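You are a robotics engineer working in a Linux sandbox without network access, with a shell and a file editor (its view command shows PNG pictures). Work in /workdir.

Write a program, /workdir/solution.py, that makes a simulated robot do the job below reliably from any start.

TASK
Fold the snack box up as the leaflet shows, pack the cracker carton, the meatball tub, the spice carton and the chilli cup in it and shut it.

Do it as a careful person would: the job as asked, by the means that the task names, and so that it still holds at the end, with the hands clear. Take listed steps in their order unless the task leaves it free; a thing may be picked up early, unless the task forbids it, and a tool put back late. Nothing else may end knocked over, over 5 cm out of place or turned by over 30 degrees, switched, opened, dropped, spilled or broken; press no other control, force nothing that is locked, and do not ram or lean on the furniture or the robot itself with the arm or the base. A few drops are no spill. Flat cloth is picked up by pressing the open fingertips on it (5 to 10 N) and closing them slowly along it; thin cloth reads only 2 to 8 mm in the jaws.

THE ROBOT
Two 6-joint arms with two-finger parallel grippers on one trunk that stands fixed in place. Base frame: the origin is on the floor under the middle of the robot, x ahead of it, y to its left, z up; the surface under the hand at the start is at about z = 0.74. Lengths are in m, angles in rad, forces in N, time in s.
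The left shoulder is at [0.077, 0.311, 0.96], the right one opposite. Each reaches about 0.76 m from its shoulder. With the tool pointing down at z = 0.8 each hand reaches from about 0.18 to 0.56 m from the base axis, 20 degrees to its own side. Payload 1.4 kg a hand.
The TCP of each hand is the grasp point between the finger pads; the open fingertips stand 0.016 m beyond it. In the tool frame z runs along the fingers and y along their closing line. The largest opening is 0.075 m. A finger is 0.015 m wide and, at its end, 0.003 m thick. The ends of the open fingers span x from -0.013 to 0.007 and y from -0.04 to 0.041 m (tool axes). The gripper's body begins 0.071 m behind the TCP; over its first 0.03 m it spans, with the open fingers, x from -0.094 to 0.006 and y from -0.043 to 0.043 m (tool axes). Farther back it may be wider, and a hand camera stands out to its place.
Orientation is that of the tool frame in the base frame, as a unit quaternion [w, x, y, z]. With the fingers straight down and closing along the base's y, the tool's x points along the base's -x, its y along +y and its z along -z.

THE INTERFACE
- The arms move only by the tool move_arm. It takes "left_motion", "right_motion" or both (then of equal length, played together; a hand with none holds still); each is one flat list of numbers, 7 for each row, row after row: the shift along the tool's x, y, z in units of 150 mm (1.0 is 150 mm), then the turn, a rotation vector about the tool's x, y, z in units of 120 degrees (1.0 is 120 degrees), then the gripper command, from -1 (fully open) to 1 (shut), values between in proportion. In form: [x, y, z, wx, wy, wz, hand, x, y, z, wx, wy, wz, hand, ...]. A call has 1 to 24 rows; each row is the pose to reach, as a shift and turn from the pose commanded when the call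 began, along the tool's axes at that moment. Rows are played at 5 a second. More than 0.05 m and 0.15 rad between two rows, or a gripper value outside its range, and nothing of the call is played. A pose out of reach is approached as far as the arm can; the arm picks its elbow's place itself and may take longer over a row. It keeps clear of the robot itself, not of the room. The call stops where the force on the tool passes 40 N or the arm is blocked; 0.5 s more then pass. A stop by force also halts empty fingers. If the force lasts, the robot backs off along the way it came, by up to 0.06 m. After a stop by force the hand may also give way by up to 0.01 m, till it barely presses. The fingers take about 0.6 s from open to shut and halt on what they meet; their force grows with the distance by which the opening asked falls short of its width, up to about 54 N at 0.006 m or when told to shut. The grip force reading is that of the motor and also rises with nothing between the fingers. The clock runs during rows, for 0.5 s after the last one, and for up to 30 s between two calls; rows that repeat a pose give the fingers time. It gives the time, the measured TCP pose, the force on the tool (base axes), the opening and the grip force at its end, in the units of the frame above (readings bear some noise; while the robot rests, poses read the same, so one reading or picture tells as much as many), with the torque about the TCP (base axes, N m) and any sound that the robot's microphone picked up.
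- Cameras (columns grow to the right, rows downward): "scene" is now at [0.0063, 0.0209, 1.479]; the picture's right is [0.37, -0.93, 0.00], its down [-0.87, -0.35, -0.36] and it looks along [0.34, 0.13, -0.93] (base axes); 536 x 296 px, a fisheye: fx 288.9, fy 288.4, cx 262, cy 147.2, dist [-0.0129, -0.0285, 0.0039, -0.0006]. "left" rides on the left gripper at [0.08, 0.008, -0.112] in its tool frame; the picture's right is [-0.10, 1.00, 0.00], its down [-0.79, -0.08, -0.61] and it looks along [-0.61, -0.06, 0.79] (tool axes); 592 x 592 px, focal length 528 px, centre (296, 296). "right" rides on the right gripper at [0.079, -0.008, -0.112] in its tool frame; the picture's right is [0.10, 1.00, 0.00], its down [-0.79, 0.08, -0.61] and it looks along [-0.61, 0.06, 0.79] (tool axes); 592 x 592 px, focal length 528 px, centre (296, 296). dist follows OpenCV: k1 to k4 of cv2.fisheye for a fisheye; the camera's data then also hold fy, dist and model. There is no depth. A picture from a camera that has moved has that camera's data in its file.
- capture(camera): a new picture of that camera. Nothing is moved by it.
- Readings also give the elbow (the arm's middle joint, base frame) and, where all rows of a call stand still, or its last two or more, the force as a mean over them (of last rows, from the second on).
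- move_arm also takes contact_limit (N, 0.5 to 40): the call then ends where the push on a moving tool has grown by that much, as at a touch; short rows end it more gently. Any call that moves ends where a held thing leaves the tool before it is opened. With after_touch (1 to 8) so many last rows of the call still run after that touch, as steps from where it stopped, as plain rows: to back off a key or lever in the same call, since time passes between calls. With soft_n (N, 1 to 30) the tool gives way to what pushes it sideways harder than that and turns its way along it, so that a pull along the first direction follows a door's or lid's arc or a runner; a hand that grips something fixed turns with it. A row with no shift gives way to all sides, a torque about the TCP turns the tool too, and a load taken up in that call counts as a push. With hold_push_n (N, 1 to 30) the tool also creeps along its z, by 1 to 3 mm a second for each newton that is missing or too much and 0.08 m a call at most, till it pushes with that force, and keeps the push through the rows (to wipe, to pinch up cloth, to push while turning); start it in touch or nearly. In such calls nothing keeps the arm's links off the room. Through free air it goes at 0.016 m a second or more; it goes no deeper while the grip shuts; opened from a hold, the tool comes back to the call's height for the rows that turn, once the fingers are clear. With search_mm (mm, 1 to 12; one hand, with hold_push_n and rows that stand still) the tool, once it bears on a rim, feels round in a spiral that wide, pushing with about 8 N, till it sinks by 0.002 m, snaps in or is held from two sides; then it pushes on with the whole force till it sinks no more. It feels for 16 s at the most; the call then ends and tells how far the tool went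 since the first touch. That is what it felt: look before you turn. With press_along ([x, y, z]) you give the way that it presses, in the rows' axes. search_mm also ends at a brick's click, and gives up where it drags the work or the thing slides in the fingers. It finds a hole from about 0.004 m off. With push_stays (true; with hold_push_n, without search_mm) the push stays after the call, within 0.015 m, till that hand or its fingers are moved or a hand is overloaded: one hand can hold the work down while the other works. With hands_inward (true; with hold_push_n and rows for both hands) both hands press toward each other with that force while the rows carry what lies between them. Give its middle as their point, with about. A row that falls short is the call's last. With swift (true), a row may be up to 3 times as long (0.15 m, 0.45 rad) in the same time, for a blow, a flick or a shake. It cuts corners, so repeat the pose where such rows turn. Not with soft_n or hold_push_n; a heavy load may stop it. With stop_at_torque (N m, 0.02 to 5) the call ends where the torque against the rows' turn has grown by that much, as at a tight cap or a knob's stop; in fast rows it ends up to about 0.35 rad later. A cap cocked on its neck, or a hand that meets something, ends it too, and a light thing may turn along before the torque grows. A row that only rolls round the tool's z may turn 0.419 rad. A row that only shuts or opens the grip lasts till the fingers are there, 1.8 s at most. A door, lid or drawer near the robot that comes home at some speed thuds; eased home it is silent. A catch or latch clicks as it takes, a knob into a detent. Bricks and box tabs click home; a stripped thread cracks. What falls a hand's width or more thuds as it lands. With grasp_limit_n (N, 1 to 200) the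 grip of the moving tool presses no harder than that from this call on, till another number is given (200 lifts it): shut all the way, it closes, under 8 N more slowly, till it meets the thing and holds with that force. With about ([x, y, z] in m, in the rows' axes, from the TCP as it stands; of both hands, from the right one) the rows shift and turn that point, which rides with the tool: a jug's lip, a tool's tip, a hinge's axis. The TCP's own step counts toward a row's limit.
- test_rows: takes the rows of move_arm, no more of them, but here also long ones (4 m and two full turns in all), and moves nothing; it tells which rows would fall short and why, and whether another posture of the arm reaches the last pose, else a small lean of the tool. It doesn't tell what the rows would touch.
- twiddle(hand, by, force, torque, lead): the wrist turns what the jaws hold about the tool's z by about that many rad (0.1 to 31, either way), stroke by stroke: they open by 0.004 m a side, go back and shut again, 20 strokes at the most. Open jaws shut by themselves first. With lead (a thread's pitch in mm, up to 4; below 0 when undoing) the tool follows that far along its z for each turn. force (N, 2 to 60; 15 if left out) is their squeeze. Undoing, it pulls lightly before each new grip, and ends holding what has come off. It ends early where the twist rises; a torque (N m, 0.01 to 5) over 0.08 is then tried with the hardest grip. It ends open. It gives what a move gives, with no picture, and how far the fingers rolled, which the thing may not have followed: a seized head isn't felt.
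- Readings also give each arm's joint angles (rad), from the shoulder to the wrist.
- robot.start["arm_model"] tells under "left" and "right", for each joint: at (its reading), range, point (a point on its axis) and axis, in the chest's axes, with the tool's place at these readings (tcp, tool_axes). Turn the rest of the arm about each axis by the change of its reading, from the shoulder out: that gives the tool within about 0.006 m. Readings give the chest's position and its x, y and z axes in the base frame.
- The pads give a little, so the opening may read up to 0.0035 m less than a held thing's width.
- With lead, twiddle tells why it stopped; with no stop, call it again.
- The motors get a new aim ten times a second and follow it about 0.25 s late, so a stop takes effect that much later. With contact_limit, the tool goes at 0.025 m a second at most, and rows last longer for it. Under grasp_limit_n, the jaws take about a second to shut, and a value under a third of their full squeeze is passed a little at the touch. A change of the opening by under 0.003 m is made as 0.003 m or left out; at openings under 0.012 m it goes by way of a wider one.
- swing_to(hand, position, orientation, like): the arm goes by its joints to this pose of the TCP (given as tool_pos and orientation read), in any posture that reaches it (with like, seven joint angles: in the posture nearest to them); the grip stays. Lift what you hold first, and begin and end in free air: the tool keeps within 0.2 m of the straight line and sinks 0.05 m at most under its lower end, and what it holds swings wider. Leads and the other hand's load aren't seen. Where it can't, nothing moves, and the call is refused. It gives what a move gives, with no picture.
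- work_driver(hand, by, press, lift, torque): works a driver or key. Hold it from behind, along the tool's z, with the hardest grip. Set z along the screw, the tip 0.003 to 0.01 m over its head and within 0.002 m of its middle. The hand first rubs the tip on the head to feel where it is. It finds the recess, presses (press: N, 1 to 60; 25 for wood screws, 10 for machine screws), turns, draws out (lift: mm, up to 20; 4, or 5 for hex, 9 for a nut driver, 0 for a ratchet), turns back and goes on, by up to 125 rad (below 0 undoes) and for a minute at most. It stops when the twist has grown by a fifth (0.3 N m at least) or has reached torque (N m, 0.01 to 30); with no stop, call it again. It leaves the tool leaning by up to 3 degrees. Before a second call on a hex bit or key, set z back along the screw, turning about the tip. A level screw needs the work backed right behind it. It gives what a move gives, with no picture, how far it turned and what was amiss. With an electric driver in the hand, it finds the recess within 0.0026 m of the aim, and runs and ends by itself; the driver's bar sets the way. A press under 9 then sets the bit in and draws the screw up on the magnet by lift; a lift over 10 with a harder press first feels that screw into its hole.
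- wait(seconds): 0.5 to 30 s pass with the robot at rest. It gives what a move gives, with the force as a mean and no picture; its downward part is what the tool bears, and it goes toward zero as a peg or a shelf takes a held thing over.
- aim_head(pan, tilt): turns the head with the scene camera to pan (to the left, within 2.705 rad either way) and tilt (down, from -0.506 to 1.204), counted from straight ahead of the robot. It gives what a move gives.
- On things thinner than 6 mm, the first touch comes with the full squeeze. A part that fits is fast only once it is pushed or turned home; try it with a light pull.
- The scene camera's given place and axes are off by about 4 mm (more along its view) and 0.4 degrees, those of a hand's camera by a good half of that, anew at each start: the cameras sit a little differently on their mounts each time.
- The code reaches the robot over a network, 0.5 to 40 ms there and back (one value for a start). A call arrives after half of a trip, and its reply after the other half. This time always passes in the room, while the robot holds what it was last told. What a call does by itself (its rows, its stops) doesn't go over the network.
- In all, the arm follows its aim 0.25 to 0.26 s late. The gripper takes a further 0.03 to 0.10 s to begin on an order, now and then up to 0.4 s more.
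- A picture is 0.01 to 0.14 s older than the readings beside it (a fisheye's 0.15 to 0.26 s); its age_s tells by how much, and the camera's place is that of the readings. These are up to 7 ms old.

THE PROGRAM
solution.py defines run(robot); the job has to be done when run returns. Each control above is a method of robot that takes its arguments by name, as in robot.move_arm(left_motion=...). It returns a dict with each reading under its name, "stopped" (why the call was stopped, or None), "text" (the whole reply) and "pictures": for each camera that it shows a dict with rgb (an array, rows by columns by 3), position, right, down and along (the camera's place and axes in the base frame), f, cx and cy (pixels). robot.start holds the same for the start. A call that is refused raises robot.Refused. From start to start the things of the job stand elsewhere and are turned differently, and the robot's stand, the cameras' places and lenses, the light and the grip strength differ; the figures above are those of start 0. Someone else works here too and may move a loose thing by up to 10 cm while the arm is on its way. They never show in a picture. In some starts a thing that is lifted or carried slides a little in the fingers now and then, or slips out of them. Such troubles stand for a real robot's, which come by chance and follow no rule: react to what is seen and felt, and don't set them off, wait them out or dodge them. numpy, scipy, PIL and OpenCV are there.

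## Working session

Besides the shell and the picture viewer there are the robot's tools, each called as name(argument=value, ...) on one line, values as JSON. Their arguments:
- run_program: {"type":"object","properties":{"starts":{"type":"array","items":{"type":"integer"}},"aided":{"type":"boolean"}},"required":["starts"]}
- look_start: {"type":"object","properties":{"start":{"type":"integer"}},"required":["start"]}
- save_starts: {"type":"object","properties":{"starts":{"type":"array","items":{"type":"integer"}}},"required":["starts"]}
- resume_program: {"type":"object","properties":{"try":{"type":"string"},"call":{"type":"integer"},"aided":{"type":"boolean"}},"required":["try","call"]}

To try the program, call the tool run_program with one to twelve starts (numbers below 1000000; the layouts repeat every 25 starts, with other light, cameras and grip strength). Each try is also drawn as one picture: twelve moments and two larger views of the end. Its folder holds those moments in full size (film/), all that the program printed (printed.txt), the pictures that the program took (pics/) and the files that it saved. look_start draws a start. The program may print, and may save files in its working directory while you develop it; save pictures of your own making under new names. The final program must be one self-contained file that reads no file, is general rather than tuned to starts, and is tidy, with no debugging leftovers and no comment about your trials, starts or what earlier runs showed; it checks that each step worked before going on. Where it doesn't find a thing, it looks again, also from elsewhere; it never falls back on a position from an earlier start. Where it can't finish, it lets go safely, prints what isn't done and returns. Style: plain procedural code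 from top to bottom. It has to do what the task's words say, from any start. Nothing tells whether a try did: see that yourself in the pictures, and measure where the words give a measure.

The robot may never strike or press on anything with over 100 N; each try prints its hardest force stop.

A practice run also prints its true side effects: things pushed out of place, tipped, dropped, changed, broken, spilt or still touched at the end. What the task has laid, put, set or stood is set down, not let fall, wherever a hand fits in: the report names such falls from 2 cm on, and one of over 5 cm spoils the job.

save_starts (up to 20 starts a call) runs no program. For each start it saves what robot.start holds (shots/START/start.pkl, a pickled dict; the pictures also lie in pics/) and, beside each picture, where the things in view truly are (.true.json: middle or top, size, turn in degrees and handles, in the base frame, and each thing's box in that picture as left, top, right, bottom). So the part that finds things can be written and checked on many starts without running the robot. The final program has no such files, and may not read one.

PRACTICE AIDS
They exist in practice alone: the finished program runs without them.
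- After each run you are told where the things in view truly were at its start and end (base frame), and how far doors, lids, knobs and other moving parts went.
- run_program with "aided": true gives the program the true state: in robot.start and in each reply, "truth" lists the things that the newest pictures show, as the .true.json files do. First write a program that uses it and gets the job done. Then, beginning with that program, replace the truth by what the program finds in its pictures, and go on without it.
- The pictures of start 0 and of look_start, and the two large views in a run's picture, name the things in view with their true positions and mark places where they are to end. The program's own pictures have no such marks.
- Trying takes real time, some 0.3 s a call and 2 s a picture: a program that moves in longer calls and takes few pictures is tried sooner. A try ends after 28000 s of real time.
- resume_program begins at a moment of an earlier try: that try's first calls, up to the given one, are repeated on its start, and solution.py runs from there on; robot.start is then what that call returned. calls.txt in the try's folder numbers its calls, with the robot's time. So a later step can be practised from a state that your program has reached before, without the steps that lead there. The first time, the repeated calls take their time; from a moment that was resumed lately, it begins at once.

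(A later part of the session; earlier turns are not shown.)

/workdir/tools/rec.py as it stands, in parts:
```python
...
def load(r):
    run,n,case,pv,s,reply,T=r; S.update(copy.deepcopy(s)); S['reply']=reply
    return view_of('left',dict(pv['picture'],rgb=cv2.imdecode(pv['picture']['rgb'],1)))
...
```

run_program(starts=[75,76,77,78,79,80,81,82,83,84,85,86])

```text
start 75: the program ran to its end; ended at 1848 s after 885 calls; force stops 0; side effects: none; picture: runs/132_start75/film.png
truly, at the start (base frame, m): snack box middle [0.38, -0.217, 0.742], turned 157.0 degrees; cracker carton middle [0.412, 0.238, 0.761], turned 27.0 degrees; snack box inside top [0.379, -0.219, 0.743], turned 157.0 degrees; meatball tub middle [0.452, 0.028, 0.763], turned 27.0 degrees; spice carton middle [0.392, 0.144, 0.761], turned 27.0 degrees; chilli cup middle [0.489, 0.12, 0.761], turned 27.0 degrees; snack box right side middle [0.273, -0.172, 0.741], turned to 0.0 degrees (shut 90.0, open 0.0); snack box right front ear middle [0.315, -0.073, 0.741], turned to -0.0 degrees (shut 90.0, open 0.0); snack box right back ear middle [0.232, -0.27, 0.741], turned to 0.0 degrees (shut 90.0, open 0.0); snack box front wall middle [0.421, -0.119, 0.742], turned to 0.0 degrees (shut 90.0, open 0.0); snack box wall top middle [0.432, -0.094, 0.742], turned to -0.0 degrees (shut 90.0, open 0.0); snack box back wall middle [0.339, -0.315, 0.742], turned to -0.0 degrees (shut 90.0, open 0.0); snack box inner wall middle [0.443, -0.068, 0.741], turned to -0.0 degrees (shut 90.0, open 0.0); snack box left side middle [0.487, -0.263, 0.742], turned to -0.0 degrees (shut 90.0, open 0.0); snack box right lid wing middle [0.201, -0.37, 0.741], turned to 0.0 degrees (shut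 90.0, open 0.0); snack box left front ear middle [0.529, -0.163, 0.742], turned to -0.0 degrees (shut 90.0, open 0.0)
truly, at the end (base frame, m): snack box middle [0.369, -0.155, 0.741], turned -176.0 degrees; cracker carton middle [0.332, -0.196, 0.755], turned -87.0 degrees; snack box inside top [0.369, -0.156, 0.743], turned -176.0 degrees; meatball tub middle [0.408, -0.192, 0.756], turned -13.0 degrees; spice carton middle [0.409, -0.131, 0.754], turned 3.0 degrees; chilli cup middle [0.33, -0.131, 0.755], turned -22.0 degrees; snack box right back ear middle [0.31, -0.237, 0.766], turned to 89.5 degrees (shut 90.0, open 0.0)
truly, parts that move: snack box right side turns from 90 (shut) to 0 (open) degrees: 0 at the start, 0 to 144 on the way, 90.6 at the end; snack box right front ear turns from 90 (shut) to 0 (open) degrees: -0 at the start, -14.7 to 114.7 on the way, 89.6 at the end; snack box right back ear turns from 90 (shut) to 0 (open) degrees: 0 at the start, -14.9 to 172 on the way, 89.5 at the end; snack box front wall turns from 90 (shut) to 0 (open) degrees: 0 at the start, -1.6 to 91 on the way, 89.4 at the end; snack box wall top turns from 90 (shut) to 0 (open) degrees: -0 at the start, -0.2 to 97.4 on the way, 86.9 at the end; snack box back wall turns from 90 (shut) to 0 (open) degrees: -0 at the start, -1.8 to 90.6 on the way, 87.6 at the end; snack box inner wall turns from 90 (shut) to 0 (open) degrees: -0 at the start, -0 to 108.6 on the way, 92.4 at the end; snack box left side turns from 90 (shut) to 0 (open) degrees: -0 at the start, -0.1 to 141.2 on the way, 89.7 at the end
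The box is folded, packed and shut.

start 76: the program ran to its end; ended at 1824 s after 891 calls; force stops 0; side effects: none; picture: runs/132_start76/film.png
truly, at the start (base frame, m): snack box middle [0.396, -0.326, 0.741], turned -175.0 degrees; cracker carton middle [0.386, 0.115, 0.761], turned 101.0 degrees; snack box inside top [0.396, -0.328, 0.743], turned -175.0 degrees; meatball tub middle [0.599, 0.094, 0.762], turned 101.0 degrees; spice carton middle [0.471, 0.07, 0.76], turned 101.0 degrees; chilli cup middle [0.521, 0.156, 0.761], turned 101.0 degrees; snack box inner wall middle [0.383, -0.165, 0.741], turned to 0.0 degrees (shut 90.0, open 0.0); snack box right front ear middle [0.272, -0.228, 0.741], turned to -0.0 degrees (shut 90.0, open 0.0); snack box wall top middle [0.386, -0.193, 0.741], turned to -0.0 degrees (shut 90.0, open 0.0); snack box front wall middle [0.388, -0.22, 0.741], turned to -0.0 degrees (shut 90.0, open 0.0); snack box right side middle [0.281, -0.336, 0.741], turned to 0.0 degrees (shut 90.0, open 0.0); snack box left front ear middle [0.503, -0.21, 0.741], turned to -0.0 degrees (shut 90.0, open 0.0); snack box left side middle [0.512, -0.317, 0.741], turned to 0.0 degrees (shut 90.0, open 0.0); goods board middle [0.494, 0.11, 0.746], turned 101.0 degrees; snack box right back ear middle [0.289, -0.441, 0.741], turned to 0.0 degrees (shut 90.0, open 0.0); snack box back wall middle [0.405, -0.432, 0.741], turned to -0.0 degrees (shut 90.0, open 0.0)
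truly, at the end (base frame, m): snack box middle [0.376, -0.148, 0.741], turned -177.0 degrees; cracker carton middle [0.34, -0.182, 0.755], turned 94.0 degrees; snack box inside top [0.376, -0.15, 0.743], turned -177.0 degrees; meatball tub middle [0.413, -0.182, 0.756], turned 52.0 degrees; spice carton middle [0.415, -0.121, 0.754], turned 4.0 degrees; chilli cup middle [0.336, -0.123, 0.755], turned 52.0 degrees; snack box right back ear middle [0.316, -0.23, 0.766], turned to 89.5 degrees (shut 90.0, open 0.0)
truly, parts that move: snack box inner wall turns from 90 (shut) to 0 (open) degrees: 0 at the start, 0 to 106.4 on the way, 92.9 at the end; snack box right front ear turns from 90 (shut) to 0 (open) degrees: -0 at the start, -12.1 to 115.4 on the way, 89.6 at the end; snack box wall top turns from 90 (shut) to 0 (open) degrees: -0 at the start, -0.1 to 97.1 on the way, 86.3 at the end; snack box front wall turns from 90 (shut) to 0 (open) degrees: -0 at the start, -1.3 to 90.8 on the way, 89.4 at the end; snack box right side turns from 90 (shut) to 0 (open) degrees: 0 at the start, 0 to 142.7 on the way, 89.7 at the end; snack box left front ear turns from 90 (shut) to 0 (open) degrees: -0 at the start, -11.8 to 116.7 on the way, 89.6 at the end; snack box left side turns from 90 (shut) to 0 (open) degrees: 0 at the start, 0 to 142.5 on the way, 89.7 at the end; snack box right back ear turns from 90 (shut) to 0 (open) degrees: 0 at the start, -12.3 to 172 on the way, 89.5 at the end
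The box is folded, packed and shut.

start 77: the program ran to its end; ended at 1996 s after 967 calls; force stops 0; side effects: none; picture: runs/132_start77/film.png
truly, at the start (base frame, m): snack box middle [0.458, -0.087, 0.741], turned -168.0 degrees; cracker carton middle [0.523, 0.216, 0.761], turned -153.0 degrees; meatball tub middle [0.483, 0.426, 0.762], turned -153.0 degrees; spice carton middle [0.542, 0.31, 0.76], turned -153.0 degrees; chilli cup middle [0.445, 0.334, 0.761], turned -153.0 degrees; snack box right front ear middle [0.322, -0.006, 0.741], turned to -0.0 degrees (shut 90.0, open 0.0); goods board middle [0.497, 0.321, 0.746], turned -153.0 degrees; snack box right side middle [0.344, -0.111, 0.741], turned to 0.0 degrees (shut 90.0, open 0.0); snack box wall top middle [0.43, 0.044, 0.741], turned to -0.0 degrees (shut 90.0, open 0.0); snack box front wall middle [0.436, 0.017, 0.741], turned to -0.0 degrees (shut 90.0, open 0.0); snack box inner wall middle [0.424, 0.071, 0.741], turned to 0.0 degrees (shut 90.0, open 0.0); snack box right back ear middle [0.367, -0.214, 0.741], turned to 0.0 degrees (shut 90.0, open 0.0); snack box left front ear middle [0.549, 0.043, 0.741], turned to -0.0 degrees (shut 90.0, open 0.0); snack box back wall middle [0.48, -0.191, 0.741], turned to -0.0 degrees (shut 90.0, open 0.0); snack box left side middle [0.572, -0.062, 0.741], turned to 0.0 degrees (shut 90.0, open 0.0); snack box right lid wing middle [0.399, -0.315, 0.741], turned to 0.0 degrees (shut 90.0, open 0.0)
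truly, at the end (base frame, m): snack box middle [0.349, -0.146, 0.741], turned -176.0 degrees; cracker carton middle [0.312, -0.192, 0.755], turned 94.0 degrees; snack box inside top [0.349, -0.147, 0.743], turned -176.0 degrees; meatball tub middle [0.39, -0.192, 0.756], turned 173.0 degrees; spice carton middle [0.386, -0.123, 0.754], turned -176.0 degrees; chilli cup middle [0.311, -0.132, 0.755], turned 128.0 degrees; goods board middle [0.497, 0.321, 0.746], turned -153.0 degrees; snack box right back ear middle [0.29, -0.228, 0.766], turned to 89.4 degrees (shut 90.0, open 0.0)
truly, parts that move: snack box right front ear turns from 90 (shut) to 0 (open) degrees: -0 at the start, -14.5 to 114.2 on the way, 89.6 at the end; snack box right side turns from 90 (shut) to 0 (open) degrees: 0 at the start, 0 to 143.9 on the way, 89.7 at the end; snack box wall top turns from 90 (shut) to 0 (open) degrees: -0 at the start, -0.1 to 97.3 on the way, 89.8 at the end; snack box front wall turns from 90 (shut) to 0 (open) degrees: -0 at the start, -1.5 to 90.9 on the way, 89.4 at the end; snack box inner wall turns from 90 (shut) to 0 (open) degrees: 0 at the start, 0 to 106.5 on the way, 89.4 at the end; snack box right back ear turns from 90 (shut) to 0 (open) degrees: 0 at the start, -14.7 to 172 on the way, 89.4 at the end; snack box left front ear turns from 90 (shut) to 0 (open) degrees: -0 at the start, -11.3 to 116.2 on the way, 89.6 at the end; snack box back wall turns from 90 (shut) to 0 (open) degrees: -0 at the start, -2.3 to 90.5 on the way, 87.6 at the end
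Trying again: the flap does not go in
The box is folded, packed and shut.

start 78: the program ran to its end; ended at 1925 s after 929 calls; force stops 1, the hardest at 40 N; side effects: none; picture: runs/132_start78/film.png
truly, at the start (base frame, m): snack box middle [0.348, -0.163, 0.741], turned -177.0 degrees; cracker carton middle [0.586, 0.137, 0.761], turned -99.0 degrees; snack box inside top [0.349, -0.165, 0.743], turned -177.0 degrees; meatball tub middle [0.393, 0.229, 0.762], turned -99.0 degrees; spice carton middle [0.521, 0.208, 0.76], turned -99.0 degrees; chilli cup middle [0.445, 0.144, 0.761], turned -99.0 degrees; snack box right front ear middle [0.227, -0.062, 0.741], turned to -0.0 degrees (shut 90.0, open 0.0); snack box right side middle [0.232, -0.169, 0.741], turned to 0.0 degrees (shut 90.0, open 0.0); snack box front wall middle [0.343, -0.057, 0.741], turned to -0.0 degrees (shut 90.0, open 0.0); snack box wall top middle [0.342, -0.029, 0.741], turned to -0.0 degrees (shut 90.0, open 0.0); snack box inner wall middle [0.341, -0.002, 0.741], turned to -0.0 degrees (shut 90.0, open 0.0); goods board middle [0.486, 0.178, 0.746], turned -99.0 degrees; snack box right back ear middle [0.238, -0.274, 0.741], turned to 0.0 degrees (shut 90.0, open 0.0); snack box back wall middle [0.354, -0.269, 0.741], turned to -0.0 degrees (shut 90.0, open 0.0); snack box left front ear middle [0.459, -0.05, 0.741], turned to -0.0 degrees (shut 90.0, open 0.0); snack box left side middle [0.464, -0.158, 0.741], turned to 0.0 degrees (shut 90.0, open 0.0)
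truly, at the end (base frame, m): snack box middle [0.356, -0.161, 0.741], turned -176.0 degrees; cracker carton middle [0.318, -0.2, 0.755], turned -176.0 degrees; snack box inside top [0.356, -0.163, 0.743], turned -176.0 degrees; meatball tub middle [0.401, -0.199, 0.756], turned -163.0 degrees; spice carton middle [0.396, -0.137, 0.754], turned -177.0 degrees; chilli cup middle [0.318, -0.131, 0.755], turned -148.0 degrees; snack box right back ear middle [0.297, -0.243, 0.766], turned to 89.6 degrees (shut 90.0, open 0.0); snack box back wall middle [0.361, -0.243, 0.766], turned to 87.6 degrees (shut 90.0, open 0.0)
truly, parts that move: snack box right front ear turns from 90 (shut) to 0 (open) degrees: -0 at the start, -8.3 to 115 on the way, 89.6 at the end; snack box right side turns from 90 (shut) to 0 (open) degrees: 0 at the start, -0.1 to 140.7 on the way, 89.7 at the end; snack box front wall turns from 90 (shut) to 0 (open) degrees: -0 at the start, -1.8 to 91.1 on the way, 89.5 at the end; snack box wall top turns from 90 (shut) to 0 (open) degrees: -0 at the start, -0.3 to 97.4 on the way, 83.2 at the end; snack box inner wall turns from 90 (shut) to 0 (open) degrees: -0 at the start, -0.1 to 109.4 on the way, 96 at the end; snack box right back ear turns from 90 (shut) to 0 (open) degrees: 0 at the start, -8.4 to 172 on the way, 89.6 at the end; snack box back wall turns from 90 (shut) to 0 (open) degrees: -0 at the start, -1.7 to 90.5 on the way, 87.6 at the end; snack box left front ear turns from 90 (shut) to 0 (open) degrees: -0 at the start, -10 to 115.9 on the way, 89.6 at the end
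Trying again: the right arm stopped: stopped in row 2 (right hand): the force on the tool passed its limit at 40 N (the readings are from after the stop); the commanded pose is now the measured one
The box is folded, packed and shut.

start 79: the program ran to its end; ended at 1912 s after 917 calls; force stops 0; side effects: none; picture: runs/132_start79/film.png
truly, at the start (base frame, m): snack box middle [0.392, -0.187, 0.741], turned -180.0 degrees; cracker carton middle [0.344, 0.103, 0.761], turned 144.0 degrees; meatball tub middle [0.513, 0.233, 0.762], turned 144.0 degrees; spice carton middle [0.437, 0.128, 0.76], turned 144.0 degrees; chilli cup middle [0.414, 0.225, 0.761], turned 144.0 degrees; goods board middle [0.426, 0.173, 0.746], turned 144.0 degrees; snack box right front ear middle [0.275, -0.08, 0.741], turned to -0.0 degrees (shut 90.0, open 0.0); snack box right side middle [0.275, -0.187, 0.741], turned to 0.0 degrees (shut 90.0, open 0.0); snack box front wall middle [0.391, -0.08, 0.741], turned to -0.0 degrees (shut 90.0, open 0.0); snack box inner wall middle [0.391, -0.025, 0.741], turned to -0.0 degrees (shut 90.0, open 0.0); snack box wall top middle [0.391, -0.053, 0.741], turned to -0.0 degrees (shut 90.0, open 0.0); snack box right back ear middle [0.276, -0.293, 0.741], turned to 0.0 degrees (shut 90.0, open 0.0); snack box left front ear middle [0.507, -0.079, 0.741], turned to -0.0 degrees (shut 90.0, open 0.0); snack box back wall middle [0.392, -0.293, 0.741], turned to -0.0 degrees (shut 90.0, open 0.0); snack box left side middle [0.508, -0.186, 0.741], turned to 0.0 degrees (shut 90.0, open 0.0); snack box right lid wing middle [0.287, -0.398, 0.741], turned to 0.0 degrees (shut 90.0, open 0.0)
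truly, at the end (base frame, m): snack box middle [0.365, -0.156, 0.741], turned -175.0 degrees; cracker carton middle [0.329, -0.195, 0.755], turned 95.0 degrees; snack box inside top [0.365, -0.157, 0.743], turned -175.0 degrees; meatball tub middle [0.407, -0.191, 0.756], turned 79.0 degrees; spice carton middle [0.405, -0.126, 0.754], turned 95.0 degrees; chilli cup middle [0.325, -0.13, 0.755], turned 81.0 degrees; snack box right back ear middle [0.308, -0.239, 0.766], turned to 89.7 degrees (shut 90.0, open 0.0)
truly, parts that move: snack box right front ear turns from 90 (shut) to 0 (open) degrees: -0 at the start, -8.2 to 115 on the way, 89.6 at the end; snack box right side turns from 90 (shut) to 0 (open) degrees: 0 at the start, 0 to 140.7 on the way, 89.7 at the end; snack box front wall turns from 90 (shut) to 0 (open) degrees: -0 at the start, -1.3 to 90.6 on the way, 89.4 at the end; snack box inner wall turns from 90 (shut) to 0 (open) degrees: -0 at the start, -0 to 106.7 on the way, 95 at the end; snack box wall top turns from 90 (shut) to 0 (open) degrees: -0 at the start, -0.1 to 96.6 on the way, 84.1 at the end; snack box right back ear turns from 90 (shut) to 0 (open) degrees: 0 at the start, -8.2 to 172 on the way, 89.7 at the end; snack box left front ear turns from 90 (shut) to 0 (open) degrees: -0 at the start, -11.8 to 115.6 on the way, 89.6 at the end; snack box back wall turns from 90 (shut) to 0 (open) degrees: -0 at the start, -2.2 to 90.5 on the way, 87.6 at the end
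Trying again: the meatball tub is not where it was
The box is folded, packed and shut.

start 80: the program ran to its end; ended at 1944 s after 937 calls; force stops 0; side effects: none; picture: runs/132_start80/film.png
truly, at the start (base frame, m): snack box middle [0.527, -0.183, 0.741], turned 151.0 degrees; cracker carton middle [0.509, 0.14, 0.761], turned 173.0 degrees; snack box inside top [0.527, -0.184, 0.743], turned 151.0 degrees; meatball tub middle [0.593, 0.336, 0.762], turned 173.0 degrees; spice carton middle [0.578, 0.207, 0.76], turned 173.0 degrees; chilli cup middle [0.511, 0.281, 0.761], turned 173.0 degrees; snack box right side middle [0.426, -0.127, 0.741], turned to 0.0 degrees (shut 90.0, open 0.0); snack box right back ear middle [0.375, -0.219, 0.741], turned to 0.0 degrees (shut 90.0, open 0.0); snack box right front ear middle [0.478, -0.033, 0.741], turned to -0.0 degrees (shut 90.0, open 0.0); snack box right lid wing middle [0.333, -0.316, 0.741], turned to 0.0 degrees (shut 90.0, open 0.0); snack box back wall middle [0.476, -0.276, 0.741], turned to -0.0 degrees (shut 90.0, open 0.0); snack box front wall middle [0.579, -0.09, 0.741], turned to -0.0 degrees (shut 90.0, open 0.0); snack box wall top middle [0.592, -0.065, 0.741], turned to -0.0 degrees (shut 90.0, open 0.0); snack box lid middle [0.427, -0.364, 0.741], turned to 0.0 degrees (shut 90.0, open 0.0); snack box inner wall middle [0.606, -0.041, 0.741], turned to 0.0 degrees (shut 90.0, open 0.0); snack box left side middle [0.629, -0.239, 0.741], turned to 0.0 degrees (shut 90.0, open 0.0)
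truly, at the end (base frame, m): snack box middle [0.373, -0.156, 0.741], turned -176.0 degrees; cracker carton middle [0.336, -0.196, 0.755], turned 93.0 degrees; snack box inside top [0.373, -0.158, 0.743], turned -176.0 degrees; meatball tub middle [0.41, -0.19, 0.756], turned 76.0 degrees; spice carton middle [0.409, -0.127, 0.754], turned 94.0 degrees; chilli cup middle [0.33, -0.117, 0.755], turned 110.0 degrees; snack box right back ear middle [0.314, -0.239, 0.766], turned to 89.6 degrees (shut 90.0, open 0.0)
truly, parts that move: snack box right side turns from 90 (shut) to 0 (open) degrees: 0 at the start, -0.1 to 141.8 on the way, 89.7 at the end; snack box right back ear turns from 90 (shut) to 0 (open) degrees: 0 at the start, -10.5 to 172 on the way, 89.6 at the end; snack box right front ear turns from 90 (shut) to 0 (open) degrees: -0 at the start, -10.4 to 114.9 on the way, 89.6 at the end; snack box right lid wing turns from 90 (shut) to 0 (open) degrees: 0 at the start, -2.3 to 171.7 on the way, 89.4 at the end; snack box back wall turns from 90 (shut) to 0 (open) degrees: -0 at the start, -2.7 to 90.5 on the way, 87.6 at the end; snack box front wall turns from 90 (shut) to 0 (open) degrees: -0 at the start, -2 to 90.6 on the way, 89.5 at the end; snack box wall top turns from 90 (shut) to 0 (open) degrees: -0 at the start, -0.4 to 98.2 on the way, 81.8 at the end; snack box lid turns from 90 (shut) to 0 (open) degrees: 0 at the start, -0.9 to 94.9 on the way, 94.9 at the end
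The box is folded, packed and shut.

start 81: the program ran to its end; ended at 1910 s after 917 calls; force stops 0; side effects: none; picture: runs/132_start81/film.png
truly, at the start (base frame, m): snack box middle [0.338, -0.075, 0.741], turned -160.0 degrees; cracker carton middle [0.463, 0.372, 0.761], turned 5.0 degrees; snack box inside top [0.338, -0.077, 0.743], turned -160.0 degrees; meatball tub middle [0.42, 0.163, 0.762], turned 5.0 degrees; spice carton middle [0.409, 0.292, 0.76], turned 5.0 degrees; chilli cup middle [0.489, 0.234, 0.761], turned 5.0 degrees; snack box front wall middle [0.301, 0.024, 0.741], turned to -0.0 degrees (shut 90.0, open 0.0); snack box right front ear middle [0.191, -0.015, 0.741], turned to -0.0 degrees (shut 90.0, open 0.0); snack box wall top middle [0.291, 0.05, 0.741], turned to -0.0 degrees (shut 90.0, open 0.0); snack box right side middle [0.229, -0.116, 0.741], turned to 0.0 degrees (shut 90.0, open 0.0); snack box inner wall middle [0.281, 0.076, 0.741], turned to 0.0 degrees (shut 90.0, open 0.0); goods board middle [0.447, 0.265, 0.746], turned 5.0 degrees; snack box left front ear middle [0.409, 0.066, 0.741], turned to -0.0 degrees (shut 90.0, open 0.0); snack box back wall middle [0.375, -0.175, 0.741], turned to -0.0 degrees (shut 90.0, open 0.0); snack box left side middle [0.447, -0.035, 0.741], turned to 0.0 degrees (shut 90.0, open 0.0); snack box right back ear middle [0.266, -0.215, 0.741], turned to 0.0 degrees (shut 90.0, open 0.0)
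truly, at the end (base frame, m): snack box middle [0.372, -0.159, 0.741], turned -176.0 degrees; cracker carton middle [0.335, -0.197, 0.755], turned -86.0 degrees; snack box inside top [0.372, -0.16, 0.743], turned -176.0 degrees; meatball tub middle [0.412, -0.197, 0.756], turned -44.0 degrees; spice carton middle [0.41, -0.133, 0.754], turned -86.0 degrees; chilli cup middle [0.333, -0.134, 0.755], turned -60.0 degrees; goods board middle [0.447, 0.265, 0.746], turned 5.0 degrees; snack box right back ear middle [0.313, -0.241, 0.766], turned to 89.4 degrees (shut 90.0, open 0.0)
truly, parts that move: snack box front wall turns from 90 (shut) to 0 (open) degrees: -0 at the start, -1 to 91.4 on the way, 89.4 at the end; snack box right front ear turns from 90 (shut) to 0 (open) degrees: -0 at the start, -5.8 to 115.2 on the way, 89.6 at the end; snack box wall top turns from 90 (shut) to 0 (open) degrees: -0 at the start, -0.1 to 97.1 on the way, 86.8 at the end; snack box right side turns from 90 (shut) to 0 (open) degrees: 0 at the start, 0 to 139 on the way, 89.7 at the end; snack box inner wall turns from 90 (shut) to 0 (open) degrees: 0 at the start, 0 to 108.4 on the way, 92.4 at the end; snack box left front ear turns from 90 (shut) to 0 (open) degrees: -0 at the start, -11.8 to 116.2 on the way, 89.6 at the end; snack box back wall turns from 90 (shut) to 0 (open) degrees: -0 at the start, -1.8 to 90.5 on the way, 87.6 at the end; snack box left side turns from 90 (shut) to 0 (open) degrees: 0 at the start, -0.1 to 142.7 on the way, 89.7 at the end
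The box is folded, packed and shut.

start 82: the program ran to its end; ended at 1941 s after 939 calls; force stops 0; side effects: none; picture: runs/132_start82/film.png
truly, at the start (base frame, m): snack box middle [0.42, -0.213, 0.741], turned -171.0 degrees; cracker carton middle [0.431, 0.198, 0.761], turned 98.0 degrees; snack box inside top [0.421, -0.215, 0.743], turned -171.0 degrees; meatball tub middle [0.642, 0.168, 0.762], turned 98.0 degrees; spice carton middle [0.513, 0.149, 0.76], turned 98.0 degrees; chilli cup middle [0.567, 0.233, 0.761], turned 98.0 degrees; snack box right side middle [0.305, -0.231, 0.741], turned to 0.0 degrees (shut 90.0, open 0.0); snack box right front ear middle [0.289, -0.124, 0.741], turned to -0.0 degrees (shut 90.0, open 0.0); snack box front wall middle [0.404, -0.108, 0.741], turned to -0.0 degrees (shut 90.0, open 0.0); snack box wall top middle [0.4, -0.081, 0.741], turned to -0.0 degrees (shut 90.0, open 0.0); snack box inner wall middle [0.396, -0.054, 0.741], turned to -0.0 degrees (shut 90.0, open 0.0); snack box right back ear middle [0.321, -0.335, 0.741], turned to 0.0 degrees (shut 90.0, open 0.0); snack box back wall middle [0.436, -0.318, 0.741], turned to -0.0 degrees (shut 90.0, open 0.0); snack box left side middle [0.535, -0.196, 0.741], turned to 0.0 degrees (shut 90.0, open 0.0); snack box left front ear middle [0.519, -0.09, 0.741], turned to -0.0 degrees (shut 90.0, open 0.0); snack box right lid wing middle [0.347, -0.437, 0.741], turned to 0.0 degrees (shut 90.0, open 0.0)
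truly, at the end (base frame, m): snack box middle [0.372, -0.16, 0.741], turned -176.0 degrees; cracker carton middle [0.336, -0.197, 0.755], turned 94.0 degrees; snack box inside top [0.372, -0.162, 0.743], turned -176.0 degrees; meatball tub middle [0.411, -0.198, 0.756], turned 35.0 degrees; spice carton middle [0.41, -0.134, 0.754], turned 4.0 degrees; chilli cup middle [0.331, -0.132, 0.755], turned 35.0 degrees; snack box right back ear middle [0.314, -0.243, 0.766], turned to 89.6 degrees (shut 90.0, open 0.0)
truly, parts that move: snack box right side turns from 90 (shut) to 0 (open) degrees: 0 at the start, 0 to 142.6 on the way, 89.7 at the end; snack box right front ear turns from 90 (shut) to 0 (open) degrees: -0 at the start, -11.9 to 115.1 on the way, 89.6 at the end; snack box front wall turns from 90 (shut) to 0 (open) degrees: -0 at the start, -1.6 to 90.6 on the way, 89.4 at the end; snack box wall top turns from 90 (shut) to 0 (open) degrees: -0 at the start, -0.1 to 96.5 on the way, 84.4 at the end; snack box inner wall turns from 90 (shut) to 0 (open) degrees: -0 at the start, -0 to 106.7 on the way, 94.7 at the end; snack box right back ear turns from 90 (shut) to 0 (open) degrees: 0 at the start, -12.1 to 172 on the way, 89.6 at the end; snack box back wall turns from 90 (shut) to 0 (open) degrees: -0 at the start, -1.6 to 90.5 on the way, 87.6 at the end; snack box left side turns from 90 (shut) to 0 (open) degrees: 0 at the start, -0.2 to 142.8 on the way, 89.7 at the end
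The box is folded, packed and shut.

start 83: the program ran to its end; ended at 1869 s after 897 calls; force stops 0; side effects: none; picture: runs/132_start83/film.png
truly, at the start (base frame, m): snack box middle [0.458, -0.253, 0.741], turned -170.0 degrees; cracker carton middle [0.439, 0.183, 0.761], turned 70.0 degrees; meatball tub middle [0.611, 0.056, 0.762], turned 70.0 degrees; spice carton middle [0.488, 0.1, 0.76], turned 70.0 degrees; chilli cup middle [0.575, 0.149, 0.761], turned 70.0 degrees; snack box right front ear middle [0.324, -0.168, 0.741], turned to -0.0 degrees (shut 90.0, open 0.0); snack box wall top middle [0.434, -0.121, 0.741], turned to -0.0 degrees (shut 90.0, open 0.0); snack box inner wall middle [0.429, -0.094, 0.741], turned to -0.0 degrees (shut 90.0, open 0.0); snack box front wall middle [0.439, -0.148, 0.741], turned to -0.0 degrees (shut 90.0, open 0.0); snack box right side middle [0.343, -0.274, 0.741], turned to 0.0 degrees (shut 90.0, open 0.0); snack box left front ear middle [0.553, -0.127, 0.741], turned to -0.0 degrees (shut 90.0, open 0.0); snack box right back ear middle [0.363, -0.378, 0.741], turned to 0.0 degrees (shut 90.0, open 0.0); snack box left side middle [0.572, -0.232, 0.741], turned to 0.0 degrees (shut 90.0, open 0.0); snack box back wall middle [0.477, -0.358, 0.741], turned to -0.0 degrees (shut 90.0, open 0.0); goods board middle [0.529, 0.123, 0.746], turned 70.0 degrees; snack box left back ear middle [0.591, -0.336, 0.741], turned to 0.0 degrees (shut 90.0, open 0.0)
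truly, at the end (base frame, m): snack box middle [0.373, -0.155, 0.741], turned -175.0 degrees; cracker carton middle [0.337, -0.194, 0.755], turned -85.0 degrees; snack box inside top [0.373, -0.156, 0.743], turned -175.0 degrees; meatball tub middle [0.412, -0.191, 0.756], turned 16.0 degrees; spice carton middle [0.41, -0.128, 0.754], turned 5.0 degrees; chilli cup middle [0.332, -0.129, 0.755], turned 23.0 degrees; snack box right back ear middle [0.316, -0.238, 0.766], turned to 89.6 degrees (shut 90.0, open 0.0)
truly, parts that move: snack box right front ear turns from 90 (shut) to 0 (open) degrees: -0 at the start, -11.6 to 115.5 on the way, 89.6 at the end; snack box wall top turns from 90 (shut) to 0 (open) degrees: -0 at the start, -0.2 to 96.6 on the way, 84 at the end; snack box inner wall turns from 90 (shut) to 0 (open) degrees: -0 at the start, -0 to 108.6 on the way, 95.2 at the end; snack box front wall turns from 90 (shut) to 0 (open) degrees: -0 at the start, -1.6 to 90.6 on the way, 89.4 at the end; snack box right side turns from 90 (shut) to 0 (open) degrees: 0 at the start, 0 to 142.2 on the way, 89.7 at the end; snack box left front ear turns from 90 (shut) to 0 (open) degrees: -0 at the start, -12.7 to 116.2 on the way, 89.6 at the end; snack box right back ear turns from 90 (shut) to 0 (open) degrees: 0 at the start, -11.8 to 172 on the way, 89.6 at the end; snack box left side turns from 90 (shut) to 0 (open) degrees: 0 at the start, -0.1 to 143.2 on the way, 89.7 at the end
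The box is folded, packed and shut.

start 84: the program ran to its end; ended at 2065 s after 988 calls; force stops 0; side effects: none; picture: runs/132_start84/film.png
truly, at the start (base frame, m): snack box middle [0.341, -0.143, 0.741], turned -165.0 degrees; cracker carton middle [0.435, 0.145, 0.761], turned 178.0 degrees; snack box inside top [0.341, -0.145, 0.743], turned -165.0 degrees; meatball tub middle [0.502, 0.348, 0.762], turned 178.0 degrees; spice carton middle [0.498, 0.218, 0.76], turned 178.0 degrees; chilli cup middle [0.425, 0.285, 0.761], turned 178.0 degrees; snack box front wall middle [0.313, -0.04, 0.741], turned to -0.0 degrees (shut 90.0, open 0.0); snack box wall top middle [0.306, -0.013, 0.741], turned to -0.0 degrees (shut 90.0, open 0.0); snack box inner wall middle [0.299, 0.013, 0.741], turned to 0.0 degrees (shut 90.0, open 0.0); snack box left front ear middle [0.425, -0.009, 0.741], turned to -0.0 degrees (shut 90.0, open 0.0); snack box right front ear middle [0.201, -0.069, 0.741], turned to -0.0 degrees (shut 90.0, open 0.0); goods board middle [0.464, 0.249, 0.746], turned 178.0 degrees; snack box left side middle [0.453, -0.113, 0.741], turned to 0.0 degrees (shut 90.0, open 0.0); snack box right side middle [0.229, -0.173, 0.741], turned to 0.0 degrees (shut 90.0, open 0.0); snack box back wall middle [0.368, -0.246, 0.741], turned to -0.0 degrees (shut 90.0, open 0.0); snack box left back ear middle [0.48, -0.215, 0.741], turned to 0.0 degrees (shut 90.0, open 0.0)
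truly, at the end (base frame, m): snack box middle [0.373, -0.148, 0.741], turned -174.0 degrees; cracker carton middle [0.338, -0.191, 0.755], turned 96.0 degrees; snack box inside top [0.373, -0.15, 0.743], turned -174.0 degrees; meatball tub middle [0.414, -0.185, 0.756], turned 101.0 degrees; spice carton middle [0.412, -0.121, 0.754], turned 96.0 degrees; chilli cup middle [0.332, -0.124, 0.755], turned 127.0 degrees; goods board middle [0.464, 0.249, 0.746], turned 178.0 degrees; snack box right back ear middle [0.317, -0.232, 0.766], turned to 89.5 degrees (shut 90.0, open 0.0)
truly, parts that move: snack box front wall turns from 90 (shut) to 0 (open) degrees: -0 at the start, -1.2 to 91.3 on the way, 89.4 at the end; snack box wall top turns from 90 (shut) to 0 (open) degrees: -0 at the start, -0.1 to 97.4 on the way, 87.5 at the end; snack box inner wall turns from 90 (shut) to 0 (open) degrees: 0 at the start, 0 to 110.2 on the way, 91.7 at the end; snack box left front ear turns from 90 (shut) to 0 (open) degrees: -0 at the start, -9.5 to 116.3 on the way, 89.6 at the end; snack box right front ear turns from 90 (shut) to 0 (open) degrees: -0 at the start, -15 to 106.1 on the way, 89.6 at the end; snack box left side turns from 90 (shut) to 0 (open) degrees: 0 at the start, 0 to 141.6 on the way, 89.7 at the end; snack box right side turns from 90 (shut) to 0 (open) degrees: 0 at the start, 0 to 144.2 on the way, 89.7 at the end; snack box back wall turns from 90 (shut) to 0 (open) degrees: -0 at the start, -1.6 to 90.5 on the way, 87.6 at the end
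Trying again: the chilli cup is not where it was
The box is folded, packed and shut.

start 85: the program ran to its end; ended at 1846 s after 891 calls; force stops 0; side effects: none; picture: runs/132_start85/film.png
truly, at the start (base frame, m): snack box middle [0.435, -0.17, 0.741], turned 175.0 degrees; cracker carton middle [0.682, 0.206, 0.761], turned -81.0 degrees; snack box inside top [0.434, -0.172, 0.743], turned 175.0 degrees; meatball tub middle [0.47, 0.232, 0.762], turned -81.0 degrees; spice carton middle [0.598, 0.253, 0.76], turned -81.0 degrees; chilli cup middle [0.547, 0.168, 0.761], turned -81.0 degrees; snack box right side middle [0.319, -0.16, 0.741], turned to 0.0 degrees (shut 90.0, open 0.0); snack box right front ear middle [0.329, -0.053, 0.741], turned to -0.0 degrees (shut 90.0, open 0.0); snack box front wall middle [0.444, -0.065, 0.741], turned to -0.0 degrees (shut 90.0, open 0.0); snack box wall top middle [0.447, -0.037, 0.741], turned to -0.0 degrees (shut 90.0, open 0.0); snack box right back ear middle [0.309, -0.265, 0.741], turned to 0.0 degrees (shut 90.0, open 0.0); snack box inner wall middle [0.449, -0.009, 0.741], turned to 0.0 degrees (shut 90.0, open 0.0); snack box back wall middle [0.425, -0.276, 0.741], turned to -0.0 degrees (shut 90.0, open 0.0); snack box left front ear middle [0.56, -0.074, 0.741], turned to -0.0 degrees (shut 90.0, open 0.0); snack box left side middle [0.55, -0.181, 0.741], turned to 0.0 degrees (shut 90.0, open 0.0); snack box right lid wing middle [0.31, -0.37, 0.741], turned to 0.0 degrees (shut 90.0, open 0.0)
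truly, at the end (base frame, m): snack box middle [0.364, -0.15, 0.741], turned -175.0 degrees; cracker carton middle [0.328, -0.19, 0.755], turned -175.0 degrees; snack box inside top [0.364, -0.152, 0.743], turned -175.0 degrees; meatball tub middle [0.407, -0.182, 0.756], turned 156.0 degrees; spice carton middle [0.408, -0.122, 0.754], turned -175.0 degrees; chilli cup middle [0.328, -0.126, 0.755], turned -144.0 degrees; snack box right back ear middle [0.306, -0.234, 0.766], turned to 89.4 degrees (shut 90.0, open 0.0)
truly, parts that move: snack box right side turns from 90 (shut) to 0 (open) degrees: 0 at the start, 0 to 141.8 on the way, 89.7 at the end; snack box right front ear turns from 90 (shut) to 0 (open) degrees: -0 at the start, -10.6 to 115.6 on the way, 89.6 at the end; snack box front wall turns from 90 (shut) to 0 (open) degrees: -0 at the start, -1.9 to 90.7 on the way, 89.4 at the end; snack box wall top turns from 90 (shut) to 0 (open) degrees: -0 at the start, -0.3 to 97.2 on the way, 85.6 at the end; snack box right back ear turns from 90 (shut) to 0 (open) degrees: 0 at the start, -10.8 to 172 on the way, 89.4 at the end; snack box inner wall turns from 90 (shut) to 0 (open) degrees: 0 at the start, -0.1 to 106 on the way, 93.7 at the end; snack box back wall turns from 90 (shut) to 0 (open) degrees: -0 at the start, -2.2 to 90.5 on the way, 87.6 at the end; snack box left front ear turns from 90 (shut) to 0 (open) degrees: -0 at the start, -12.6 to 115.2 on the way, 89.6 at the end
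The box is folded, packed and shut.

start 86: the program ran to its end; ended at 2086 s after 982 calls; force stops 0; side effects: none; picture: runs/132_start86/film.png
truly, at the start (base frame, m): snack box middle [0.398, -0.169, 0.741], turned 176.0 degrees; cracker carton middle [0.569, 0.106, 0.761], turned -114.0 degrees; snack box inside top [0.398, -0.171, 0.743], turned 176.0 degrees; meatball tub middle [0.406, 0.244, 0.762], turned -114.0 degrees; spice carton middle [0.525, 0.191, 0.76], turned -114.0 degrees; chilli cup middle [0.435, 0.149, 0.761], turned -114.0 degrees; snack box right side middle [0.282, -0.161, 0.741], turned to 0.0 degrees (shut 90.0, open 0.0); snack box right front ear middle [0.29, -0.053, 0.741], turned to -0.0 degrees (shut 90.0, open 0.0); snack box front wall middle [0.406, -0.063, 0.741], turned to -0.0 degrees (shut 90.0, open 0.0); snack box wall top middle [0.408, -0.036, 0.741], turned to -0.0 degrees (shut 90.0, open 0.0); snack box right back ear middle [0.274, -0.266, 0.741], turned to 0.0 degrees (shut 90.0, open 0.0); snack box inner wall middle [0.41, -0.008, 0.741], turned to -0.0 degrees (shut 90.0, open 0.0); snack box back wall middle [0.39, -0.275, 0.741], turned to -0.0 degrees (shut 90.0, open 0.0); snack box left side middle [0.514, -0.178, 0.741], turned to 0.0 degrees (shut 90.0, open 0.0); snack box left front ear middle [0.521, -0.071, 0.741], turned to -0.0 degrees (shut 90.0, open 0.0); snack box right lid wing middle [0.276, -0.371, 0.741], turned to 0.0 degrees (shut 90.0, open 0.0)
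truly, at the end (base frame, m): snack box middle [0.352, -0.15, 0.741], turned -176.0 degrees; cracker carton middle [0.315, -0.188, 0.755], turned -170.0 degrees; snack box inside top [0.352, -0.152, 0.743], turned -176.0 degrees; meatball tub middle [0.396, -0.188, 0.756], turned -166.0 degrees; spice carton middle [0.395, -0.12, 0.754], turned -176.0 degrees; chilli cup middle [0.314, -0.121, 0.755], turned -162.0 degrees; snack box right back ear middle [0.293, -0.233, 0.766], turned to 89.5 degrees (shut 90.0, open 0.0)
truly, parts that move: snack box right side turns from 90 (shut) to 0 (open) degrees: 0 at the start, 0 to 143.7 on the way, 90.5 at the end; snack box right front ear turns from 90 (shut) to 0 (open) degrees: -0 at the start, -13.8 to 106.8 on the way, 89.6 at the end; snack box front wall turns from 90 (shut) to 0 (open) degrees: -0 at the start, -1.7 to 91 on the way, 89.4 at the end; snack box wall top turns from 90 (shut) to 0 (open) degrees: -0 at the start, -0.2 to 96.4 on the way, 84.2 at the end; snack box right back ear turns from 90 (shut) to 0 (open) degrees: 0 at the start, -14 to 172 on the way, 89.5 at the end; snack box inner wall turns from 90 (shut) to 0 (open) degrees: -0 at the start, -0 to 108.6 on the way, 94.9 at the end; snack box back wall turns from 90 (shut) to 0 (open) degrees: -0 at the start, -1.6 to 90.6 on the way, 87.6 at the end; snack box left side turns from 90 (shut) to 0 (open) degrees: 0 at the start, 0 to 142.3 on the way, 89.7 at the end
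The box is folded, packed and shut.
```

```bash
cd /workdir && ls runs/132_start80/film && python3 - <<'E'
import glob,cv2,numpy as np
ims=[]
for d in sorted(glob.glob('/workdir/runs/13[12]_*')):
    p=sorted(glob.glob(d+'/pics/*_scene.png'),key=lambda s:int(s.split('/')[-1].split('_')[0]))[-1]
    im=cv2.imread(p)[60:260,130:430].copy(); cv2.putText(im,d.split('start')[1],(3,14),0,0.5,(0,255,255),1); ims.append(im)
cv2.imwrite('/workdir/tmp/a.png',np.vstack([np.hstack(ims[i:i+6]) for i in range(0,24,6)]))
E
cat > tools/wt.py <<'E'
import pickle,glob,sys,numpy as np
for f in sorted(sum([glob.glob(f'/workdir/runs/{r}_*/log.pkl') for r in sys.argv[1:]],[])):
    L=pickle.load(open(f,'rb')); out=[]; last=None
    for e in L:
        T=e['truth']
        if 'snack box inner wall' not in T or 'snack box wall top' not in T: continue
        wt,iw=T['snack box wall top']['now'],T['snack box inner wall']['now']
        if wt+iw>165 and (last is None or abs(wt-last)>1.2):
            w=[x for x in e['where'].split('>') if x.split(':')[0] in('seat_tabs','roll_front_wall','hold_wall_top','hold_wall','hold_under_lid','shut_lid','lower_lid','press_home','carry','raise_back_wall')] or e['where'].split('>')[-1:]
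            out.append('%s %.0f/%.0f'%(w[-1],wt,iw)); last=wt
    print(f.split('/')[3],' | '.join(out[-9:]))
E
python3 tools/wt.py 127 130
```

```text
00_0s.png
01_389s.png
02_689s.png
03_976s.png
04_1121s.png
05_1339s.png
06_1431s.png
07_1551s.png
08_1628s.png
09_1798s.png
10_1869s.png
11_1944s.png
127_start1000 seat_tabs:188 76/105 | seat_tabs:189 78/102 | seat_tabs:196 82/97 | take:152 83/96 | hold_wall_top:56 85/94 | flatten:98 86/93 | hold_wall_top:56 87/92 | raise_lid:236 90/90 | let_go:81 88/91
127_start1003 seat_tabs:184 69/111 | seat_tabs:188 74/107 | seat_tabs:189 76/103 | seat_tabs:196 81/98 | hold_wall:69 82/98 | shut_lid:57 83/96
127_start1009 seat_tabs:184 71/109 | seat_tabs:188 78/102 | seat_tabs:188 80/100 | flatten:98 82/98 | hold_wall_top:56 83/96 | flatten:98 85/94
127_start1011 seat_tabs:184 72/109 | seat_tabs:188 78/102 | seat_tabs:190 79/100 | seat_tabs:196 82/98 | flatten:98 83/96 | hold_wall:69 84/96 | lower_lid:19 86/93
127_start1015 seat_tabs:184 75/106 | seat_tabs:188 78/102 | seat_tabs:190 79/100 | take:152 81/98 | hold_wall_top:56 83/96 | raise_lid:236 87/92
127_start1018 seat_tabs:184 71/109 | seat_tabs:188 74/106 | seat_tabs:189 77/102 | seat_tabs:196 81/98 | flatten:98 82/96 | hold_wall:69 84/97 | lower_lid:19 87/92 | lower_lid:24 89/90
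127_start1020 seat_tabs:184 72/108 | seat_tabs:188 77/103 | seat_tabs:189 78/101 | seat_tabs:196 80/99 | hold_wall_top:56 82/97 | hold_wall_top:56 84/96 | flatten:98 85/94 | raise_lid:236 87/92 | let_go:81 85/94
127_start1023 seat_tabs:191 79/100 | seat_tabs:196 81/98 | take:152 82/97 | flatten:98 84/95 | hold_wall_top:56 85/94 | raise_lid:236 89/90 | let_go:81 88/91 | let_go:81 87/92 | hold_under_lid:61 89/91
127_start51 seat_tabs:184 75/105 | seat_tabs:188 79/102 | seat_tabs:193 80/99 | seat_tabs:196 82/97 | flatten:98 83/96 | hold_wall:69 84/96
127_start52 seat_tabs:188 75/105 | seat_tabs:189 77/102 | seat_tabs:191 78/101 | seat_tabs:196 80/98 | hold_wall_top:56 82/97 | flatten:98 83/96 | hold_under_lid:61 85/94 | hold_under_lid:61 88/91 | lower_lid:24 89/90
127_start53 seat_tabs:184 71/109 | seat_tabs:188 75/105 | seat_tabs:189 77/102 | seat_tabs:196 80/99 | flatten:98 82/97 | raise_lid:236 83/96 | shut_lid:57 85/94
127_start60 seat_tabs:184 71/109 | seat_tabs:188 77/103 | seat_tabs:189 78/100 | seat_tabs:196 81/98 | hold_wall_top:56 83/96 | hold_wall_top:56 84/95 | hold_wall_top:56 86/93 | hold_under_lid:61 88/92 | lower_lid:19 89/90
130_start1000 seat_tabs:184 74/106 | seat_tabs:188 77/103 | seat_tabs:189 79/100 | seat_tabs:196 80/99 | raise_lid:235 82/97
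130_start1003 seat_tabs:184 71/109 | seat_tabs:188 76/104 | seat_tabs:189 78/101 | seat_tabs:196 81/98 | flatten:99 82/97 | hold_under_lid:61 85/94
130_start1010 seat_tabs:188 77/103 | seat_tabs:190 78/101 | seat_tabs:196 80/98 | hold_wall_top:56 82/97 | hold_wall_top:56 84/95 | raise_lid:236 86/93 | let_go:81 85/94 | lower_lid:19 86/93 | lower_lid:24 88/92
130_start1013 seat_tabs:184 72/109 | seat_tabs:188 76/104 | seat_tabs:189 77/102 | seat_tabs:196 80/99 | hold_wall:69 82/99 | lower_lid:29 83/96
130_start1014 seat_tabs:184 74/107 | seat_tabs:188 77/103 | seat_tabs:189 79/100 | seat_tabs:196 81/98 | flatten:98 82/97 | hold_wall:69 83/97 | shut_lid:57 85/94
130_start1016 seat_tabs:184 69/111 | seat_tabs:188 73/107 | seat_tabs:189 76/103 | seat_tabs:193 77/102 | seat_tabs:196 80/98 | raise_lid:236 82/97 | lower_lid:19 83/96
130_start1017 seat_tabs:189 76/102 | seat_tabs:196 81/98 | hold_wall_top:56 82/97 | hold_wall_top:56 83/96 | raise_lid:236 85/94 | let_go:81 84/96 | hold_under_lid:61 85/94 | lower_lid:19 86/93 | lower_lid:24 88/91
130_start1020 seat_tabs:188 79/102 | seat_tabs:196 81/98 | hold_wall_top:56 83/96 | crease:65 84/95 | hold_wall_top:56 85/94 | hold_wall_top:56 87/92 | raise_lid:236 88/91 | let_go:81 87/92 | lower_lid:19 88/91
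130_start1021 seat_tabs:184 71/109 | seat_tabs:188 75/104 | seat_tabs:189 77/102 | seat_tabs:191 78/101 | seat_tabs:196 80/98 | take:152 82/97 | hold_wall:69 83/97 | stand_up:383 84/95 | stand_up:383 86/93
130_start1022 hold_wall_top:56 84/95 | flatten:98 86/93 | hold_wall_top:56 87/92 | hold_wall_top:56 88/91 | raise_lid:236 90/89 | let_go:81 89/90 | let_go:81 88/92 | hold_under_lid:61 89/90 | hold_under_lid:61 92/87
130_start1023 seat_tabs:184 75/105 | seat_tabs:188 79/102 | seat_tabs:191 80/99 | seat_tabs:196 82/98 | flatten:98 83/96 | raise_lid:236 84/95
130_start1024 seat_tabs:184 71/109 | seat_tabs:188 73/108 | seat_tabs:188 74/106 | seat_tabs:189 76/102 | seat_tabs:191 78/101 | seat_tabs:196 80/98 | flatten:98 82/97
```

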